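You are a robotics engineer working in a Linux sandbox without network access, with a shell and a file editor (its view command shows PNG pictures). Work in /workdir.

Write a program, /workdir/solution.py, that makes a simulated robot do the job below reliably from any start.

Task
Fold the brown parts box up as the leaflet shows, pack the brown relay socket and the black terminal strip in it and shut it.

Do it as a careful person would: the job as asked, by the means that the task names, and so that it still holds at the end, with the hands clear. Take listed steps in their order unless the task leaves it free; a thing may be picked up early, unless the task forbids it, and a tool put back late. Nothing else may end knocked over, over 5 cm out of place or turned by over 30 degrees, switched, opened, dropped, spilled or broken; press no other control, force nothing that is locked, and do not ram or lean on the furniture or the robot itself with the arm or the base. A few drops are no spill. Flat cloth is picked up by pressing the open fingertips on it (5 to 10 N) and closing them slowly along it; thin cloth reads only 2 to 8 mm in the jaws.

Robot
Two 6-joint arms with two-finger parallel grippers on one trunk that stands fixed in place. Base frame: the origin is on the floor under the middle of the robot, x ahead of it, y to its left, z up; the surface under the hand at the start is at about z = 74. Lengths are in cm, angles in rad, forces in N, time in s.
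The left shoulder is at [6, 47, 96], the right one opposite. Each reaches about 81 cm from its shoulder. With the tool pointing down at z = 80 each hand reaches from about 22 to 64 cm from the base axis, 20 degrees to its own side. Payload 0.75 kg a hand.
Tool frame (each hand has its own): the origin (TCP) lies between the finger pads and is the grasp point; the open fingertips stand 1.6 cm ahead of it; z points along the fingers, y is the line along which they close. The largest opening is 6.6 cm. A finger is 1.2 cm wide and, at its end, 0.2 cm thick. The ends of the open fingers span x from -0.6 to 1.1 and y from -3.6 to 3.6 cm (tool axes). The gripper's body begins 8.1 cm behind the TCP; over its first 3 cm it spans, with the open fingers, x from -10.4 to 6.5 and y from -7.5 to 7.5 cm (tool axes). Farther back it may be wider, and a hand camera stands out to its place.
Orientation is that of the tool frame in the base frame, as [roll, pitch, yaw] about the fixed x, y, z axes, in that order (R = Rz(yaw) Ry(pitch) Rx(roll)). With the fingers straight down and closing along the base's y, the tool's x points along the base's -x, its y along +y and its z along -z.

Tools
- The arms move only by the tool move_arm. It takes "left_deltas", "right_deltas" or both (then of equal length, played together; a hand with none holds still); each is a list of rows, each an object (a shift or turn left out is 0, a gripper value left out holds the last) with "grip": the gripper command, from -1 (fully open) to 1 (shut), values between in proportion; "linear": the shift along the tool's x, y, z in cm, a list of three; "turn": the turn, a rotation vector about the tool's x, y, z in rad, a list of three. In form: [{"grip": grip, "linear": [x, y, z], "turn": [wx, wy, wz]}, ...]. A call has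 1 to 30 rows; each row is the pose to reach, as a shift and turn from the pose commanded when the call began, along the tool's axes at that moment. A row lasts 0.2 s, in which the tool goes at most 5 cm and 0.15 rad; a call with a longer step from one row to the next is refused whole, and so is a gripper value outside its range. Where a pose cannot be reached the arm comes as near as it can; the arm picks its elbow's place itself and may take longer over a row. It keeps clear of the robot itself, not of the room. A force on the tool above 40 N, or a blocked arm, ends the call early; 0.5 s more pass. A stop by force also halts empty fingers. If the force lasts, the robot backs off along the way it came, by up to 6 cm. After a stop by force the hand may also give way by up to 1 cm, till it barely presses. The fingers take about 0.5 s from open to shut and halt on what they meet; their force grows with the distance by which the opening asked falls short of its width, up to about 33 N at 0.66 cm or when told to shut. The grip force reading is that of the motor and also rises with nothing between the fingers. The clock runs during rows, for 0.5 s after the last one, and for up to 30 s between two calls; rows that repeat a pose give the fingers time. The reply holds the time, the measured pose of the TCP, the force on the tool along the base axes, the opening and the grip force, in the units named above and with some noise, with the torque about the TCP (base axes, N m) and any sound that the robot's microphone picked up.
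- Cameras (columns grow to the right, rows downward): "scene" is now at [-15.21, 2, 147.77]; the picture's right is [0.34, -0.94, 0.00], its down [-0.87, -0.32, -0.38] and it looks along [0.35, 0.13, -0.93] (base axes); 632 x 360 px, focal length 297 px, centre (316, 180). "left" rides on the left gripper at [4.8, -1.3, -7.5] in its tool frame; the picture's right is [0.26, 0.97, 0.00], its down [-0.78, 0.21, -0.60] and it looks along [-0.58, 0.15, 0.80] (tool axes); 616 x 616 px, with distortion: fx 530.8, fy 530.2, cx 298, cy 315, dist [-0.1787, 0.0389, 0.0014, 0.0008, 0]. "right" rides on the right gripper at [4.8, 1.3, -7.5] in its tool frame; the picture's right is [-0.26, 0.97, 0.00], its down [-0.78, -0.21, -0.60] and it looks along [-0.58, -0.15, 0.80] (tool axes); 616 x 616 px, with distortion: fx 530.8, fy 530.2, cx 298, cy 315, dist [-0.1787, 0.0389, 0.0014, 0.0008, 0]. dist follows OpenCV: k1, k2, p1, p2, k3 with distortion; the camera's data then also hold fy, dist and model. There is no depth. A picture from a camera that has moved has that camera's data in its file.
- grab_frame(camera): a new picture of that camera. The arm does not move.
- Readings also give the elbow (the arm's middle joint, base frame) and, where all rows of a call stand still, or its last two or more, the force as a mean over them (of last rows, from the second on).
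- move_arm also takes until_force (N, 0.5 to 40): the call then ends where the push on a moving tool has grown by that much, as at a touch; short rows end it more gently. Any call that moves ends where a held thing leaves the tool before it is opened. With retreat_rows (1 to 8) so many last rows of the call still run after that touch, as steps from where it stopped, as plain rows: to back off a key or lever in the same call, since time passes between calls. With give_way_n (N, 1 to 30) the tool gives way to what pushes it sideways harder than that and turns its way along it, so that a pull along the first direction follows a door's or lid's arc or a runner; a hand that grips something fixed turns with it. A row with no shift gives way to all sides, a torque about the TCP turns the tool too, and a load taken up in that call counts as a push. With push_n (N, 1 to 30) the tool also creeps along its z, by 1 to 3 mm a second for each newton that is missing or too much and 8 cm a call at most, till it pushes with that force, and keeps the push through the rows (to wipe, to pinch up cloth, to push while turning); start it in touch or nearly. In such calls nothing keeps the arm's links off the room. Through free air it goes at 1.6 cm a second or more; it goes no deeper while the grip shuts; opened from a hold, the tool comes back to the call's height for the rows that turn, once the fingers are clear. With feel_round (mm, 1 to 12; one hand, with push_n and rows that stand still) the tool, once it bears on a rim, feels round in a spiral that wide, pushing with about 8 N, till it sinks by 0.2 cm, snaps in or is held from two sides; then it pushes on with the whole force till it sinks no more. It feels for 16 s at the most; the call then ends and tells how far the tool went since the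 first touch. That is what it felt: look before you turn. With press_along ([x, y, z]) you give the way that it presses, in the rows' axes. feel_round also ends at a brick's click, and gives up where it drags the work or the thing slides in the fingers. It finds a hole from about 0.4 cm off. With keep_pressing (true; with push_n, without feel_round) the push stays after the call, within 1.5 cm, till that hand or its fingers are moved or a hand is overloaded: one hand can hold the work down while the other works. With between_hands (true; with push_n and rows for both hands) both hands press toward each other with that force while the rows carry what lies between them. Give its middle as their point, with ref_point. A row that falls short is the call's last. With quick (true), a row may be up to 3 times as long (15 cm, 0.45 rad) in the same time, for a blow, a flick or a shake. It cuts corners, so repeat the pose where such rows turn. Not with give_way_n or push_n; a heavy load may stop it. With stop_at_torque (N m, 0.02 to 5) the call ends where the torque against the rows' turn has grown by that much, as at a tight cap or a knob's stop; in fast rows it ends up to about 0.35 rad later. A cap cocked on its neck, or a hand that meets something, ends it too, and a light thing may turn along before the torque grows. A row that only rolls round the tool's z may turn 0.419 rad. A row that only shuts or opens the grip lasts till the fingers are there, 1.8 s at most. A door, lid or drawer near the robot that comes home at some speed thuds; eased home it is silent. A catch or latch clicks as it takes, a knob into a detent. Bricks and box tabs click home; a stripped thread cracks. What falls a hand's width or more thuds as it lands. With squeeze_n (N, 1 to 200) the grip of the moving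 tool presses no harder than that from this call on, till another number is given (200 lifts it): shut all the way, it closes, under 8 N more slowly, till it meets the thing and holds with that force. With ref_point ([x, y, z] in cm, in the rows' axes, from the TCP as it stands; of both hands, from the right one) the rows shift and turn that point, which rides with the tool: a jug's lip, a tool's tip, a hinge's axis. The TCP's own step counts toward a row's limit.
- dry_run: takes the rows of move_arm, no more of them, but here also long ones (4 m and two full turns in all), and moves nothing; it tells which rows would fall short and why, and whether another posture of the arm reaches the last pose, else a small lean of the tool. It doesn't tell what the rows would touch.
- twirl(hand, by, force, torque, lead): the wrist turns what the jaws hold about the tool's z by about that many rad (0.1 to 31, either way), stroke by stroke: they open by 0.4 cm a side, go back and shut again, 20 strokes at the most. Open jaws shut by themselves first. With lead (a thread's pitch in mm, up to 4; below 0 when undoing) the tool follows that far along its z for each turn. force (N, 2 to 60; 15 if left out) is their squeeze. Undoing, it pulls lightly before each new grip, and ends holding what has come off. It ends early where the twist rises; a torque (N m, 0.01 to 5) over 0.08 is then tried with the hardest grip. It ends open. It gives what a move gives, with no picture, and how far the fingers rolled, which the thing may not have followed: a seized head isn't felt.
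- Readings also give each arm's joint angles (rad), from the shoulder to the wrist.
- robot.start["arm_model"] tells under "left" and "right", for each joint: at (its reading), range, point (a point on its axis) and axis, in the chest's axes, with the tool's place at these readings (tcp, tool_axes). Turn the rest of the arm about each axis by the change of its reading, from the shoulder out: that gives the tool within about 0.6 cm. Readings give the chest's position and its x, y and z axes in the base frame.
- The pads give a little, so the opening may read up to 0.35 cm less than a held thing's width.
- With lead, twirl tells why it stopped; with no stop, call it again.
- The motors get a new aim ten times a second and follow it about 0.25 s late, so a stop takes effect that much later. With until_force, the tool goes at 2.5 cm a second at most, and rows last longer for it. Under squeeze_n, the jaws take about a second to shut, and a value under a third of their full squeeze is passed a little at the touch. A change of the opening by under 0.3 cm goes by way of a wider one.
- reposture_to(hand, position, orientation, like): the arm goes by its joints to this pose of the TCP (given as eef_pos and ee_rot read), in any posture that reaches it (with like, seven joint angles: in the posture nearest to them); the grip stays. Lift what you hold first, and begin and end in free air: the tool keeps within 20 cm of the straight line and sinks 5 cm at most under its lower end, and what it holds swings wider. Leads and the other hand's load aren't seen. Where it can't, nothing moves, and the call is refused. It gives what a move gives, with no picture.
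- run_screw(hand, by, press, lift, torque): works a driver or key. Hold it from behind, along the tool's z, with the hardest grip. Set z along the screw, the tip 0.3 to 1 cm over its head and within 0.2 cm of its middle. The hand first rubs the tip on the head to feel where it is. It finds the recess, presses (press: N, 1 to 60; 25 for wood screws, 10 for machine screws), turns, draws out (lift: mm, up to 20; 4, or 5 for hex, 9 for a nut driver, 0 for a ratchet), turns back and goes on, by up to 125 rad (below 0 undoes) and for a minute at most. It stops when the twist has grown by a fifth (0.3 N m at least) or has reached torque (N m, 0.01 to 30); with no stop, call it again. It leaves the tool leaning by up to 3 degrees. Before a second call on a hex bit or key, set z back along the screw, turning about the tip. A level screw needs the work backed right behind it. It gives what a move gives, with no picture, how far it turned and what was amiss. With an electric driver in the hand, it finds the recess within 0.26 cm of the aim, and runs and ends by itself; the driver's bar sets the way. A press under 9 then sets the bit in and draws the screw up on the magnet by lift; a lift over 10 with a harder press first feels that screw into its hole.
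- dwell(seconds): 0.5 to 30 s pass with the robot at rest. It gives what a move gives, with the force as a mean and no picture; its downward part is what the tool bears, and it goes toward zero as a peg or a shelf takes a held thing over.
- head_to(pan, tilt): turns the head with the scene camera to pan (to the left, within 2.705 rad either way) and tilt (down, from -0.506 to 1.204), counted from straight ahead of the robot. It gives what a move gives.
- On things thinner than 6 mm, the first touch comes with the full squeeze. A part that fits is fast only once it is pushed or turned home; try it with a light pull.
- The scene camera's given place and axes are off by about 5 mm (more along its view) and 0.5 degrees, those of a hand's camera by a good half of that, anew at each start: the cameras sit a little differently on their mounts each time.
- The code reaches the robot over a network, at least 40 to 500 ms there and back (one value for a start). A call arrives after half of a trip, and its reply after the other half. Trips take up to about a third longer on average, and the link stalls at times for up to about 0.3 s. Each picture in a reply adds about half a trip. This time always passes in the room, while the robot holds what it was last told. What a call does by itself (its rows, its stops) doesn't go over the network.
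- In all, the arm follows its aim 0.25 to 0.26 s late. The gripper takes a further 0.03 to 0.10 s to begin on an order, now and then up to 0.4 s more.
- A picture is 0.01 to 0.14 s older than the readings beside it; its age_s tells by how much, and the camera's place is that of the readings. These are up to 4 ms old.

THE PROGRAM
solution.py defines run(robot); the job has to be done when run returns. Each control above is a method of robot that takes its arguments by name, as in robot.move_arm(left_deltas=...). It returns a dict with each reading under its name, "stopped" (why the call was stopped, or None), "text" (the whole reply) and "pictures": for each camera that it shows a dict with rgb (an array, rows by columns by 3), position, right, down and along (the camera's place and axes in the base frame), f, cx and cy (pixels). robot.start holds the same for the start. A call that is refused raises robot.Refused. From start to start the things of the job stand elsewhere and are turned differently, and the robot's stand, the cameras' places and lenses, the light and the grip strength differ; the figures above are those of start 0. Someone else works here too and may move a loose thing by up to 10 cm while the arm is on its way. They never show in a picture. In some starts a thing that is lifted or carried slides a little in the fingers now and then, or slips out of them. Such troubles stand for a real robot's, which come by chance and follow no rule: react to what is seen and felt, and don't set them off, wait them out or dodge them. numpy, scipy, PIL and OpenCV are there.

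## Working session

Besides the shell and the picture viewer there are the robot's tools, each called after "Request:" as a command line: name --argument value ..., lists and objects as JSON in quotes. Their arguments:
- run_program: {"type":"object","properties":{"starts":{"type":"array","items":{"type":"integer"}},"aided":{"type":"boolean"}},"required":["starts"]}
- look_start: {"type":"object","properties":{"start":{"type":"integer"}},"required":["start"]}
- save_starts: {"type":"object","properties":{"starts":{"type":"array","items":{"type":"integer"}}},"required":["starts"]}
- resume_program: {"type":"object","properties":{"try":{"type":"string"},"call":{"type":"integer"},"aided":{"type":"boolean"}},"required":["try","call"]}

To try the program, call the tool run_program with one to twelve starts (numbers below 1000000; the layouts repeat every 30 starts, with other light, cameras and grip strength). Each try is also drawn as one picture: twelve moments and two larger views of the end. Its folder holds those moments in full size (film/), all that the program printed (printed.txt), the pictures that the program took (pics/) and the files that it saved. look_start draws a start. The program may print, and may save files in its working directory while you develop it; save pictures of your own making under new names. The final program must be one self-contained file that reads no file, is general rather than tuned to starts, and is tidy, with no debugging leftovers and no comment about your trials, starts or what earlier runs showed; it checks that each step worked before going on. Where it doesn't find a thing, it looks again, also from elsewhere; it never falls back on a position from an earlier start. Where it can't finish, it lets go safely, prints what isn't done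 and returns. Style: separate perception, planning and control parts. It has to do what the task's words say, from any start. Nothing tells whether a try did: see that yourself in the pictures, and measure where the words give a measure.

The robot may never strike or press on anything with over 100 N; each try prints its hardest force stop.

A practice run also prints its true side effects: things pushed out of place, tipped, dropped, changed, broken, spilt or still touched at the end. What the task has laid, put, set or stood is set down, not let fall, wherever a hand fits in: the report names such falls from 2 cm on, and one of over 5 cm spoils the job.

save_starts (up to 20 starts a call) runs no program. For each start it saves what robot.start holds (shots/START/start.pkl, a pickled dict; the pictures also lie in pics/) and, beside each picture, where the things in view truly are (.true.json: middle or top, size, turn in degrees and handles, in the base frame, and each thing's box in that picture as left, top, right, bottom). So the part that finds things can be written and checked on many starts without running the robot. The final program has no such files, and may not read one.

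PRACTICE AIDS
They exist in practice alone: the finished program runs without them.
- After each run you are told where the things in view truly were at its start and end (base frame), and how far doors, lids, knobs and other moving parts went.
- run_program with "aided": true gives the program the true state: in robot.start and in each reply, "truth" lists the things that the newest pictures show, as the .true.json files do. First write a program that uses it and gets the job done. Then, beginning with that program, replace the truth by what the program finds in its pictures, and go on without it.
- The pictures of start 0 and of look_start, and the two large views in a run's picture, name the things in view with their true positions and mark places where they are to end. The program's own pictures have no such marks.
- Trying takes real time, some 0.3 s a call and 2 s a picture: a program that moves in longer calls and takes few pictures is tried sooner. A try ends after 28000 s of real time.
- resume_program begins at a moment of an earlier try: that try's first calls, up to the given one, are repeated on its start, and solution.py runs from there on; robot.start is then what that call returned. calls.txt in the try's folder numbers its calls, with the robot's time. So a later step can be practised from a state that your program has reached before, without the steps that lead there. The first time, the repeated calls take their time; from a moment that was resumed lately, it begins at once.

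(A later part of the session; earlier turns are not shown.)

Request:
resume_program --try "036_start24" --call 161 --aided true

```text
start 24: the program crashed; ended at 400 s after 62 calls; force stops 0; side effects: lot box roll is still touched; picture: runs/045_start24/film.png
truly, at the start (base frame, cm): brown parts box middle [39.2, -4.7, 74.1], turned -178.0 degrees; brown relay socket middle [46.5, 21.1, 75.9], turned 173.0 degrees; brown parts box inside top [39.2, -4.9, 74.3], turned -178.0 degrees; black terminal strip middle [49.0, 31.2, 75.9], turned -112.0 degrees; brown parts box inner wall middle [38.6, 11.8, 74.1], turned to -0.0 degrees (shut 90.0, open 0.0); brown parts box wall top middle [38.7, 8.8, 74.1], turned to -0.0 degrees (shut 90.0, open 0.0); order board middle [47.7, 26.5, 74.5], turned 168.0 degrees; brown parts box front wall middle [38.9, 5.7, 74.1], turned to -0.0 degrees (shut 90.0, open 0.0); brown parts box right side middle [27.3, -5.1, 74.1], turned to -0.0 degrees (shut 90.0, open 0.0); brown parts box back wall middle [39.6, -15.1, 74.1], turned to -0.0 degrees (shut 90.0, open 0.0); brown parts box right front ear middle [27.0, 5.1, 74.1], turned to -0.0 degrees (shut 90.0, open 0.0); brown parts box right back ear middle [27.7, -15.4, 74.1], turned to 0.0 degrees (shut 90.0, open 0.0); brown parts box left front ear middle [50.8, 6.0, 74.1], turned to -0.0 degrees (shut 90.0, open 0.0); brown parts box left side middle [51.2, -4.3, 74.1], turned to -0.0 degrees (shut 90.0, open 0.0); brown parts box left back ear middle [51.5, -14.5, 74.1], turned to 0.0 degrees (shut 90.0, open 0.0); brown parts box lid middle [40.0, -25.0, 74.1], turned to 0.0 degrees (shut 90.0, open 0.0)
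truly, at the end (base frame, cm): brown parts box middle [38.7, -9.5, 74.1], turned -179.0 degrees; brown relay socket middle [46.5, 21.1, 75.9], turned 173.0 degrees; brown parts box inside top [38.7, -9.6, 74.3], turned -179.0 degrees; black terminal strip middle [49.0, 31.2, 75.9], turned -112.0 degrees; brown parts box wall top middle [38.6, -2.1, 79.6], turned to 94.6 degrees (shut 90.0, open 0.0); brown parts box front wall middle [38.6, -1.8, 76.9], turned to 89.9 degrees (shut 90.0, open 0.0); brown parts box inner wall middle [38.6, -2.5, 76.9], turned to 84.6 degrees (shut 90.0, open 0.0); brown parts box right front ear middle [32.4, -2.2, 76.9], turned to 89.6 degrees (shut 90.0, open 0.0); brown parts box left front ear middle [44.8, -2.1, 76.9], turned to 89.9 degrees (shut 90.0, open 0.0); brown parts box right side middle [29.5, -9.5, 76.9], turned to 89.8 degrees (shut 90.0, open 0.0); brown parts box right lid wing middle [29.1, -21.0, 85.8], turned to 61.9 degrees (shut 90.0, open 0.0); brown parts box lid flap middle [38.8, -24.9, 94.2], turned to 0.1 degrees (shut 90.0, open 0.0); brown parts box left side middle [47.8, -9.4, 76.9], turned to 89.8 degrees (shut 90.0, open 0.0); brown parts box right back ear middle [32.5, -17.0, 76.9], turned to 86.6 degrees (shut 90.0, open 0.0); brown parts box lid middle [38.8, -22.7, 85.0], turned to 31.4 degrees (shut 90.0, open 0.0); brown parts box left back ear middle [45.0, -16.9, 76.9], turned to 86.6 degrees (shut 90.0, open 0.0)
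truly, parts that move: brown parts box inner wall turns from 90 (shut) to 0 (open) degrees: -0 at the start, -0 to 109.5 on the way, 84.6 at the end; brown parts box wall top turns from 90 (shut) to 0 (open) degrees: -0 at the start, -0 to 97.4 on the way, 94.6 at the end; brown parts box front wall turns from 90 (shut) to 0 (open) degrees: -0 at the start, -0 to 90.6 on the way, 89.9 at the end; brown parts box right side turns from 90 (shut) to 0 (open) degrees: -0 at the start, -0 to 90.3 on the way, 89.8 at the end; brown parts box back wall turns from 90 (shut) to 0 (open) degrees: -0 at the start, -1.6 to 90.4 on the way, 44.5 at the end; brown parts box right front ear turns from 90 (shut) to 0 (open) degrees: -0 at the start, -0 to 94 on the way, 89.6 at the end; brown parts box right back ear turns from 90 (shut) to 0 (open) degrees: 0 at the start, 0 to 90 on the way, 86.6 at the end; brown parts box left front ear turns from 90 (shut) to 0 (open) degrees: -0 at the start, -0 to 92.9 on the way, 89.9 at the end
 eNf=90 eNb=84 sF=91 eFf=90 eFb=83
  push u7.71 z1.06 f31.2 l e[ 0.12 -0.08  0.12] r[-0.5 -0.1  0.4] F[-1.8, 3.5, 14.5] g0.81
#34 t324 push: (30.0,-9.7,90) fr=90 to=75 in=105 sN=90 eNf=90 eNb=84 sF=91 eFf=90 eFb=83
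  open u8.03 z0.85 f0.1 l e[-0.11 -0.15 -0.15] r[ 0.2  0.2 -0.1] F[2.6, -5.8, -1.9] g1.83
#35 t326 open: (30.0,-9.7,90) fr=90 to=79 in=100 sN=90 eNf=90 eNb=84 sF=91 eFf=90 eFb=83
  >>[185] heard: click, click
-0.35188840890123174
#36 t335 pressed: (29.9,-9.8,90) fr=90 to=81 in=98 sN=90 eNf=90 eNb=84 sF=91 eFf=90 eFb=83
#37 t337 seated: (29.9,-9.8,90) fr=90 to=81 in=98 sN=90 eNf=90 eNb=84 sF=91 eFf=90 eFb=83
== h_back call 189 t337
#38 t352 carried: (38.1,-9.6,90) fr=90 to=82 in=99 sN=90 eNf=90 eNb=84 sF=91 eFf=90 eFb=83
#39 t353 tilted: (38.2,-9.5,90,tilt8) fr=90 to=82 in=99 ba=-2 sN=90 eNf=90 eNb=84 sF=91 eFf=90 eFb=83
[38.4, -39.1, 78.5]
#40 t358 down: (38.6,-9.5,90) fr=90 to=82 in=98 li=3 sN=90 eNf=90 eNb=84 sF=91 eFf=90 eFb=83
-0.17136998493150202
   r e[-0.02 -0.01 -0.33] r[-0.3  0.2  0.3] F[0.6, -0.6, 1.0] g3.58
#41 t376 over: (38.6,-9.5,90) fr=90 to=95 in=85 ba=90 li=58 fl=2 sN=90 eNf=90 eNb=90 sF=90 eFf=90
#42 t386 back: (38.6,-9.5,90) fr=90 to=95 in=85 ba=46 li=31 sN=90 eNf=90 eNb=87 sF=90 eFf=90 eFb=87
== i_wings call 216 t386
  round r e[-0.2   0.15  0.  ] r[0.  0.2 0.6] F[-4.0, -2.7, -1.1] g0.41
#43 t394 round: (38.7,-9.5,90) fr=90 to=95 in=85 ba=44 li=33 sN=90 wN=112 eNf=90 eNb=87 sF=90 eFf=90
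#44 t400 wing: (38.7,-9.5,91) fr=90 to=95 in=85 li=31 sN=90 wN=62 eNf=90 eNb=87 sF=90 eFf=90 eFb=87
Traceback (most recent call last):
  File "solution.py", line 705, in run
    getattr(JOB, k)()
    ~~~~~~~~~~~~~~~^^
  File "solution.py", line 670, in i_wings
    s.wing(NEAR); s.wing(FAR)
                  ~~~~~~^^^^^
  File "solution.py", line 665, in wing
    start = at(0, 4); R.travel(start.but(-6 * start.rot[:, 2]), start); R.settle(0.25); R.go(at(0, 0.33))
                      ~~~~~~~~^^^^^^^^^^^^^^^^^^^^^^^^^^^^^^^^^^^^^^^^
  File "solution.py", line 359, in travel
    self.body.play({self: self.route(way) + interpolate(way, then, step)})
                          ~~~~~~~~~~^^^^^
  File "solution.py", line 351, in route
    raise Trouble(f'the {self.name} hand cannot reach')
<run_path>.Trouble: the right hand cannot reach
```

```bash
cd /workdir && ls -la . src dev && wc -l src/* dev/*.py
```

```text
.:
total 100
drwxr-xr-x  9 agent agent  4096 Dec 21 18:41 .
drwxr-xr-x 22 root  root   4096 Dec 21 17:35 ..
drwxr-xr-x  2 agent agent  4096 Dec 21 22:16 dev
drwxr-xr-x  2 agent agent  4096 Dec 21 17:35 pics
drwxr-xr-x 49 agent agent  4096 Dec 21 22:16 runs
drwxr-xr-x 32 agent agent  4096 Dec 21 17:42 shots
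-rw-r--r--  1 agent agent 55832 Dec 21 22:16 solution.py
drwxr-xr-x  2 agent agent  4096 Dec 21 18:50 src
drwxr-xr-x  3 agent agent  4096 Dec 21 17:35 start0
drwxr-xr-x  3 agent agent  4096 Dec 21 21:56 tmp

dev:
total 136
drwxr-xr-x 2 agent agent  4096 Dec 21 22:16 .
drwxr-xr-x 9 agent agent  4096 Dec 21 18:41 ..
-rw-r--r-- 1 agent agent  1137 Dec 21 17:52 a2.py
-rw-r--r-- 1 agent agent  1199 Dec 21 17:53 a3.py
-rw-r--r-- 1 agent agent  2112 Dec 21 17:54 a4.py
-rw-r--r-- 1 agent agent  1082 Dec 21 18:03 a5.py
-rw-r--r-- 1 agent agent  1888 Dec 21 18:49 cal1.py
-rw-r--r-- 1 agent agent  1425 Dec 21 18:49 cal2.py
-rw-r--r-- 1 agent agent  3848 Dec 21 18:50 cal3.py
-rw-r--r-- 1 agent agent  5511 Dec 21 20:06 dry.py
-rw-r--r-- 1 agent agent   840 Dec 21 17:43 e1.py
-rw-r--r-- 1 agent agent  2044 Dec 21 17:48 e2.py
-rw-r--r-- 1 agent agent  1949 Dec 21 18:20 e3.py
-rw-r--r-- 1 agent agent   922 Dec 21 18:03 e4.py
-rw-r--r-- 1 agent agent  3303 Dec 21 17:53 fit0.py
-rw-r--r-- 1 agent agent  2038 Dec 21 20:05 fr1.py
-rw-r--r-- 1 agent agent  1212 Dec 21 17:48 kin.py
-rw-r--r-- 1 agent agent  1509 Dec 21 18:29 lay.py
-rw-r--r-- 1 agent agent  2750 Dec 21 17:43 lib0.py
-rw-r--r-- 1 agent agent  6799 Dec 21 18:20 lib1.py
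-rw-r--r-- 1 agent agent   502 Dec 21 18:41 mk.py
-rw-r--r-- 1 agent agent  1349 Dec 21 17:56 show.py
-rw-r--r-- 1 agent agent  1231 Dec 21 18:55 t1.py
-rw-r--r-- 1 agent agent   743 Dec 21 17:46 vis.py
-rw-r--r-- 1 agent agent  4082 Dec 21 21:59 wrap.py
-rw-r--r-- 1 agent agent 15549 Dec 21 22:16 x1.py
-rw-r--r-- 1 agent agent  1546 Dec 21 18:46 x2.py
-rw-r--r-- 1 agent agent  1926 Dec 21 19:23 x3.py
-rw-r--r-- 1 agent agent  1472 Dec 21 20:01 x4.py

src:
total 28
drwxr-xr-x 2 agent agent 4096 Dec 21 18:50 .
drwxr-xr-x 9 agent agent 4096 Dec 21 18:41 ..
-rw-r--r-- 1 agent agent 8082 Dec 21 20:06 a_base.py
-rw-r--r-- 1 agent agent 9859 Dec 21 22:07 c_control.py
  212 src/a_base.py
  216 src/c_control.py
   18 dev/a2.py
   19 dev/a3.py
   28 dev/a4.py
   17 dev/a5.py
   26 dev/cal1.py
   23 dev/cal2.py
   52 dev/cal3.py
   75 dev/dry.py
   15 dev/e1.py
   28 dev/e2.py
   37 dev/e3.py
   15 dev/e4.py
   52 dev/fit0.py
   24 dev/fr1.py
   24 dev/kin.py
   24 dev/lay.py
   59 dev/lib0.py
  122 dev/lib1.py
    8 dev/mk.py
   23 dev/show.py
   19 dev/t1.py
   15 dev/vis.py
   70 dev/wrap.py
  209 dev/x1.py
   20 dev/x2.py
   27 dev/x3.py
   24 dev/x4.py
 1501 total
```

```bash
cd /workdir && cat src/a_base.py src/c_control.py
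```

```text
import math
import re

import cv2
import numpy as np
from scipy import ndimage
from scipy.optimize import least_squares
from scipy.spatial.transform import Rotation

# ======================================================================
# Geometry (cm, N, s; angles of folds and leans in degrees)
# ======================================================================

UP = np.array([0.0, 0.0, 1.0])
NONE = np.zeros(3)
TABLE = 74.0
CARD = 0.3
OPEN = 6.6


def unit(v):
    v = np.asarray(v, float)
    return v / np.linalg.norm(v)


def sin(deg):
    return math.sin(math.radians(deg))


def cos(deg):
    return math.cos(math.radians(deg))


def wrap(deg, period=360.0):
    return (deg + period / 2) % period - period / 2


def rodrigues(axis, rad):
    x, y, z = axis
    c, s = math.cos(rad), math.sin(rad)
    k = 1 - c
    return np.array([[c + x * x * k, x * y * k - z * s, x * z * k + y * s],
                     [y * x * k + z * s, c + y * y * k, y * z * k - x * s],
                     [z * x * k - y * s, z * y * k + x * s, c + z * z * k]])


def turn(axis, deg):
    return rodrigues(axis, math.radians(deg))


def exp_rot(v):
    angle = math.sqrt(v[0] ** 2 + v[1] ** 2 + v[2] ** 2)
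    return rodrigues(np.asarray(v) / angle, angle) if angle > 1e-14 else np.eye(3)


def log_rot(rot):
    return Rotation.from_matrix(rot).as_rotvec()


def nearest_rot(matrix):
    u, _, v = np.linalg.svd(matrix)
    return u @ v


def upright(x_axis):
    """Tool orientation with the fingers straight down and the tool's x along x_axis."""
    x = unit([x_axis[0], x_axis[1], 0.0])
    return np.column_stack([x, np.cross(-UP, x), -UP])


def leaned(rot, toward, deg):
    """rot with the gripper's body leaned by deg toward a horizontal direction."""
    return turn(unit(np.cross(UP, toward)), deg) @ rot


def _panels():
    """The blank: name -> (parent, point on the crease, outward direction, outline).

    Its frame lies in the middle of the base: u points to the front wall, w = z x u.
    """
    def strip(u0, w0, u1, w1):
        return [(u0, -w0), (u1, -w1), (u1, w1), (u0, w0)]

    panels = {
        'base': (None, None, None, strip(-7.7, 9.15, 7.65, 9.15)),
        'front': ('base', (7.65, 0), (1, 0), strip(7.65, 9.25, 13.15, 9.25)),
        'top': ('front', (13.15, 0), (1, 0), strip(13.15, 9.1, 13.8, 9.0)),
        'inner': ('top', (13.8, 0), (1, 0), strip(13.8, 8.88, 19.25, 8.62)),
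        'back': ('base', (-7.7, 0), (-1, 0), strip(-7.7, 9.25, -13.2, 9.25)),
        'lid': ('back', (-13.2, 0), (-1, 0), strip(-13.2, 8.6, -27.4, 8.6)),
        'flap': ('lid', (-27.4, 0), (-1, 0), strip(-27.4, 8.3, -32.15, 7.05)),
    }
    ear = [(7.3, 9.5), (13.33, 9.5), (13.33, 13.5), (11.3, 14.48), (7.3, 14.48)]
    wing = [(-13.68, 8.6), (-14.27, 10.12), (-15.3, 11.3), (-16.9, 12.46), (-18.92, 13.41),
            (-24.95, 13.42), (-26.8, 8.6)]
    for s in (1, -1):
        panels['side', s] = ('base', (0, 9.15 * s), (0, s),
                             [(-7.3, 9.15 * s), (7.3, 9.15 * s), (7.3, 14.68 * s), (-7.3, 14.68 * s)])
        panels['wing', s] = ('lid', (0, 8.6 * s), (0, s), [(u, w * s) for u, w in wing])
        for e in (1, -1):
            panels['ear', s, e] = (('side', s), (7.3 * e, 0), (e, 0), [(u * e, w * s) for u, w in ear])
    return panels


PANELS = _panels()
NEAR, FAR = 1, -1      # sign of w
FRONT, BACK = 1, -1    # sign of u


class Box:
    """Where the box lies and how far each crease is folded."""

    def __init__(self, x, y, heading, folds=None):
        self.x, self.y, self.heading = float(x), float(y), float(heading)
        self.folds = dict(folds) if folds else {name: 0.0 for name in PANELS if name != 'base'}
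        self.rot = turn(UP, self.heading)
        self.U, self.W = self.rot[:, 0], self.rot[:, 1]
        self.origin = np.array([self.x, self.y, TABLE])

    def placed(self, x, y, heading):
        return Box(x, y, heading, self.folds)

    def folded(self, folds):
        return Box(self.x, self.y, self.heading, {**self.folds, **folds})

    def at(self, u, w, z):
        return self.origin + self.rot @ np.array([u, w, z], float)

    def frames(self):
        """For each panel (rot, shift) from flat coordinates (z = 0 in mid card) to the base frame."""
        frames = {'base': (self.rot, self.origin + CARD / 2 * UP)}
        for name, (parent, point, out, _) in PANELS.items():
            if parent:
                rot, shift = frames[parent]
                fold = turn((out[1], -out[0], 0), self.folds[name])
                pivot = np.array([point[0], point[1], 0.0])
                frames[name] = (rot @ fold, shift + rot @ (pivot - fold @ pivot))
        return frames

    def point(self, panel, u, w, z=0.0):
        rot, shift = self.frames()[panel]
        return rot @ np.array([u, w, z], float) + shift


JOINTS = [0, 1, 3, 4, 5, 6]


class Kinematics:
    """An arm's chain, in terms of its joint readings; offsets say how far the true angles differ."""

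    def __init__(self, model, offsets=0.0):
        chest = np.array([0, 0, 96.0])
        self.model = model
        self.home = np.array(model['at'])[JOINTS] - offsets
        self.limits = np.array(model['range'])[JOINTS]
        self.points = np.array(model['point'])[JOINTS] + chest
        self.axes = np.array([unit(model['axis'][j]) for j in JOINTS])
        self.tcp = np.array(model['tcp']) + chest
        self.tool = nearest_rot(np.array(model['tool_axes']).T)
        self.shoulder = self.points[1]

    def chain(self, q):
        """TCP, tool orientation, and the joints' axes and places."""
        rot, shift, axes, points = np.eye(3), np.zeros(3), [], []
        for axis, point, angle in zip(self.axes, self.points, q - self.home):
            axes.append(rot @ axis)
            points.append(rot @ point + shift)
            step = rodrigues(axis, angle)
            shift = shift + rot @ (point - step @ point)
            rot = rot @ step
        return rot @ self.tcp + shift, rot @ self.tool, np.array(axes), np.array(points)

    def forward(self, q):
        pos, rot, axes, points = self.chain(q)
        return pos, rot, np.vstack([np.cross(axes, pos - points).T, axes.T])

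    def weight(self, q):
        """The torque (N m) of the arm's own weight at each joint."""
        tcp, _, axes, points = self.chain(q)
        torque = np.zeros(6)
        for last, mass, middle in ((1, 0.8, (points[1] + points[2]) / 2), (2, 0.9, (points[2] + points[4]) / 2),
                                   (5, 0.9, 0.6 * points[4] + 0.4 * tcp)):
            torque[:last + 1] += 0.098 * mass * np.sum(np.cross(middle - points, -UP) * axes, axis=1)[:last + 1]
        return torque

    def inverse(self, pos, rot, q):
        """Joint angles near q for a pose, and whether they reach it."""
        q = np.array(q, float)
        weight = np.array([1, 1, 1, 20, 20, 20.0])
        for _ in range(40):
            p, r, jac = self.forward(q)
            error = np.r_[pos - p, log_rot(rot @ r.T)] * weight
            if np.linalg.norm(error) < 2e-3:
                break
            jac = jac * weight[:, None]
            step = np.linalg.solve(jac.T @ jac + 0.3 * np.eye(6), jac.T @ error)
            q = np.clip(q + step * min(1, 0.4 / np.abs(step).max()), *self.limits.T)
        return q, np.linalg.norm(error) < 0.05 and q[2] > 0.15

    def posture(self, pos, rot):
        """The plainest joint angles for a pose (wrist least twisted), or None if it is out of reach."""
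        reach = pos - 20 * rot[:, 2] - self.shoulder
        rest = self.tcp - self.shoulder
        swing = math.atan2(reach[1], reach[0]) - math.atan2(rest[1], rest[0])
        found = []
        for twist, roll in ((0, 0), (0, 2.2), (0, -2.2), (1.3, -1.3), (-1.3, 1.3)):
            q, reached = self.inverse(pos, rot, [self.home[0] + swing * self.axes[0][2], 0.6, 1.7, twist, 0.7, roll])
            if reached:
                found.append(q)
                if abs(q[3]) < 1.6 and abs(q[5]) < 2.7:
                    break
        return min(found, key=lambda q: abs(q[3]) + 3 * max(0, abs(q[5]) - 2.7), default=None)


# ======================================================================
# Control
# ======================================================================

class Trouble(Exception):
    """A step did not go as it should."""


class Way:
    """A waypoint: TCP pose, opening, and the force that the fingertips are to exert there."""

    def __init__(self, pos, rot, gap, force=NONE):
        self.pos, self.rot, self.gap, self.force = np.asarray(pos, float), rot, gap, force

    def but(self, shift=NONE, gap=None, force=None):
        return Way(self.pos + shift, self.rot, self.gap if gap is None else gap,
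                   self.force if force is None else force)

    def tip(self, toward=None):
        return self.pos + tip_offset(self.rot, self.gap, toward)

    def turned(self, pivot, rot):
        return Way(pivot + rot @ (self.pos - pivot), rot @ self.rot, self.gap, self.force)


def tip_offset(rot, gap, toward=None):
    """From the TCP to the tip of the finger on the side `toward` (None: midway between the tips)."""
    side = 0.0 if toward is None else np.sign(rot[:, 1] @ toward)
    return rot @ np.array([0.27, side * gap / 2, 1.6])


def tip_at(point, rot, gap, toward=None, force=NONE):
    return Way(point - tip_offset(rot, gap, toward), rot, gap, force)


def distance(a, b):
    """The shift (cm) and the turn (rad) between two waypoints."""
    return np.linalg.norm(b.pos - a.pos), np.linalg.norm(log_rot(a.rot.T @ b.rot))


def between(a, b, count):
    """count even steps from waypoint a to b."""
    spin = log_rot(a.rot.T @ b.rot)
    return [Way(a.pos + t * (b.pos - a.pos), a.rot @ exp_rot(t * spin), a.gap + t * (b.gap - a.gap),
                a.force + t * (b.force - a.force)) for t in np.arange(1, count + 1) / count]


def interpolate(start, ways, step):
    rows = []
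    for way in ways:
        shift, spin = distance(start, way)
        need = max(shift / step, spin / 0.125, abs(way.gap - start.gap) / 2.2, np.linalg.norm(way.force - start.force) / 10)
        rows += between(start, way, max(1, math.ceil(need - 1e-6)))
        start = way
    return rows


class Arm:
    """One arm. Its commands lead the wanted pose by the joints' sag and friction and by the wanted force."""

    STIFFNESS = np.array([85, 220, 220, 25, 55, 10]) * 100.0       # N cm / rad
    SAG = np.array([0, 2.5, 2.3, 10, 7.5, 0]) * 1e-3               # rad per N m of the arm's weight
    FRICTION = np.array([4.5, 4, 9.5, 2.5, 2.5, 6]) * 1e-3         # rad
    LOAD_FRICTION = np.array([0, 1.15, 0, 2, 1.2, 0]) * 1e-3       # rad per N m

    def __init__(self, body, name):
        self.body, self.name = body, name
        self.nominal = self.kin = Kinematics(body.reading['arm_model'][name])
        self.way = Way(NONE, np.eye(3), OPEN)
        self.q, self.command = None, None
        self.lead, self.trim = np.zeros(6), np.zeros(6)

    def read(self, key):
        return self.body.reading[f'{self.name}_{key}']

    def measured_joints(self):
        rot = Rotation.from_euler('xyz', self.read('ee_rot')).as_matrix()
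        return self.nominal.inverse(np.array(self.read('eef_pos')), rot, np.array(self.read('joint angles'))[JOINTS])[0]

    def measured(self):
        return Way(*self.kin.forward(self.measured_joints())[:2], self.read('finger_gap'))

    def sync(self):
        """Command the present pose outright, so that the rows that follow have a known origin."""
        self.q = self.measured_joints()
        self.way = self.measured().but(gap=self.way.gap)
        self.lead, self.trim = np.zeros(6), np.zeros(6)
        pos, rot, _ = self.nominal.forward(self.q - self.SAG * self.kin.weight(self.q))
        self.command = Way(pos, rot, self.way.gap)
        self.body.reading = self.body.robot.reposture_to(
            hand=self.name, position=pos.tolist(), orientation=Rotation.from_matrix(rot).as_euler('xyz').tolist(),
            like=self.read('joint angles'))

    def calibrate(self, offsets):
        self.kin = Kinematics(self.nominal.model, offsets)
        self.way = Way(*self.kin.forward(self.q)[:2], self.way.gap, self.way.force)

    def solve(self, rows):
        """Joint angles along rows, or None if one of them is out of reach."""
        q, path = self.q, []
        for way in rows:
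            q, reached = self.kin.inverse(way.pos, way.rot, q)
            if not reached:
                return None
            path.append(q)
        return path

    def dead_band(self, weight):
        return self.FRICTION + self.LOAD_FRICTION * np.abs(weight)

    def aim(self, way, q):
        """The pose to command so that the joints come to q and the fingertips exert the way's force."""
        weight = self.kin.weight(q)
        band = self.dead_band(weight)
        self.lead = np.clip(self.lead + 3 * (q - self.q), -band, band)
        self.trim = self.trim * np.exp(-np.abs(q - self.q) / 0.15)
        self.way, self.q = way, q
        jac = self.kin.forward(q)[2]
        torque = jac[:3].T @ way.force + jac[3:].T @ np.cross(1.6 * way.rot[:, 2], way.force)
        aim = q + self.lead + self.trim - self.SAG * weight + torque / self.STIFFNESS
        return Way(*self.nominal.forward(np.clip(aim, *self.kin.limits.T))[:2], way.gap)

    def deltas(self, aims):
        pos, rot = self.command.pos, self.command.rot
        self.command = aims[-1]
        return [{'grip': float(np.clip(1 - 2 * aim.gap / OPEN, -1, 1)), 'linear': (rot.T @ (aim.pos - pos)).tolist(),
                 'turn': log_rot(rot.T @ aim.rot).tolist()} for aim in aims]

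    def go(self, *ways, step=3.5, rest=0, **options):
        rows = interpolate(self.way, ways, step)
        self.body.play({self: rows + rows[-1:] * rest}, **options)

    def route(self, way):
        """Rows to a far pose, along a straight line in joint space."""
        goal = self.kin.posture(way.pos, way.rot)
        if goal is None:
            raise Trouble(f'the {self.name} hand cannot reach')
        fine = [self.kin.forward(q)[:2] for q in np.linspace(self.q, goal, 21)]
        pace = max(max(np.linalg.norm(b[0] - a[0]) / 3.8, np.linalg.norm(log_rot(a[1].T @ b[1])) / 0.135)
                   for a, b in zip(fine, fine[1:]))
        count = max(1, math.ceil(20 * max(pace, np.abs(goal - self.q).max() / 20 / 0.25)))
        return [Way(*self.kin.forward(q)[:2], way.gap) for q in np.linspace(self.q, goal, count + 1)[1:]]

    def travel(self, way, *then, step=3.5):
        self.body.play({self: self.route(way) + interpolate(way, then, step)})

    def settle(self, tolerance=0.15):
        """Take out what the joints' friction has left of the way."""
        for _ in range(3):
            if np.linalg.norm(self.measured().pos - self.way.pos) < tolerance:
                return
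            miss = self.q - self.measured_joints()
            miss[np.abs(miss) < 0.001] = 0
            edge = 0.8 * self.dead_band(self.kin.weight(self.q)) * np.sign(miss)
            stuck = (edge - self.lead) * miss > 0
            self.trim += np.where(stuck, 0.5, 1) * miss
            self.lead = np.where(stuck, edge, self.lead)
            self.go(self.way)

    def press(self, way, force, **options):
        """Come down on what lies at way and bear on it with that force."""
        touch = way.but(-0.15 * UP, force=NONE)
        self.go(touch, touch, way.but(force=-force * UP), step=0.5, rest=1, **options)
        height = self.measured().pos[2] - way.pos[2]
        if abs(height) > 0.15:
            self.go(self.way.but(shift=height * UP))
        return height


class Body:
    """The robot with both arms; plays rows and keeps the last readings."""

    def __init__(self, robot):
        self.robot, self.reading = robot, robot.start
        self.left, self.right = Arm(self, 'left'), Arm(self, 'right')
        self.left.sync()
        self.right.sync()

    def play(self, rows, **options):
        count = max(len(r) for r in rows.values())
        rows = {arm: r + r[-1:] * (count - len(r)) for arm, r in rows.items()}
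        joints = {arm: arm.solve(r) for arm, r in rows.items()}
        for arm in rows:
            if joints[arm] is None:
                raise Trouble(f'the {arm.name} hand cannot reach')
        aims, source = {arm: [arm.command] for arm in rows}, []
        for k in range(count):
            goal = {arm: arm.aim(rows[arm][k], joints[arm][k]) for arm in rows}
            steps = np.array([distance(aims[arm][-1], goal[arm]) for arm in rows]) / (4.9, 0.147)
            parts = max(1, math.ceil(steps.max()))
            source += [k] * parts
            for arm in rows:
                aims[arm] += between(aims[arm][-1], goal[arm], parts)
        for k in range(0, len(source), 30):
            deltas = {f'{arm.name}_deltas': arm.deltas(aims[arm][k + 1:k + 31]) for arm in rows}
            self.reading = self.robot.move_arm(**deltas, **options)
            stopped, text = self.reading['stopped'], self.reading['text']
            if stopped or 'out of reach' in text:
                idle = {arm: arm.way for arm in (self.left, self.right) if arm not in rows}
                self.left.sync()
                self.right.sync()
                for arm, way in idle.items():
                    arm.go(way)
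                if stopped and 'left the tool' in stopped:
                    done = source[min(len(source) - 1, k + int(re.search(r'row (\d+)', text).group(1)))]
                    return self.play({arm: interpolate(arm.way, r[done:], 3.8) for arm, r in rows.items()}, **options)
                raise Trouble(f'a move ended early: {stopped or "out of reach"}')

    def both(self, left, right, step=3.5, **options):
        self.play({self.left: interpolate(self.left.way, left, step),
                   self.right: interpolate(self.right.way, right, step)}, **options)

    def wait(self, seconds):
        self.reading = self.robot.dwell(seconds=seconds)
```

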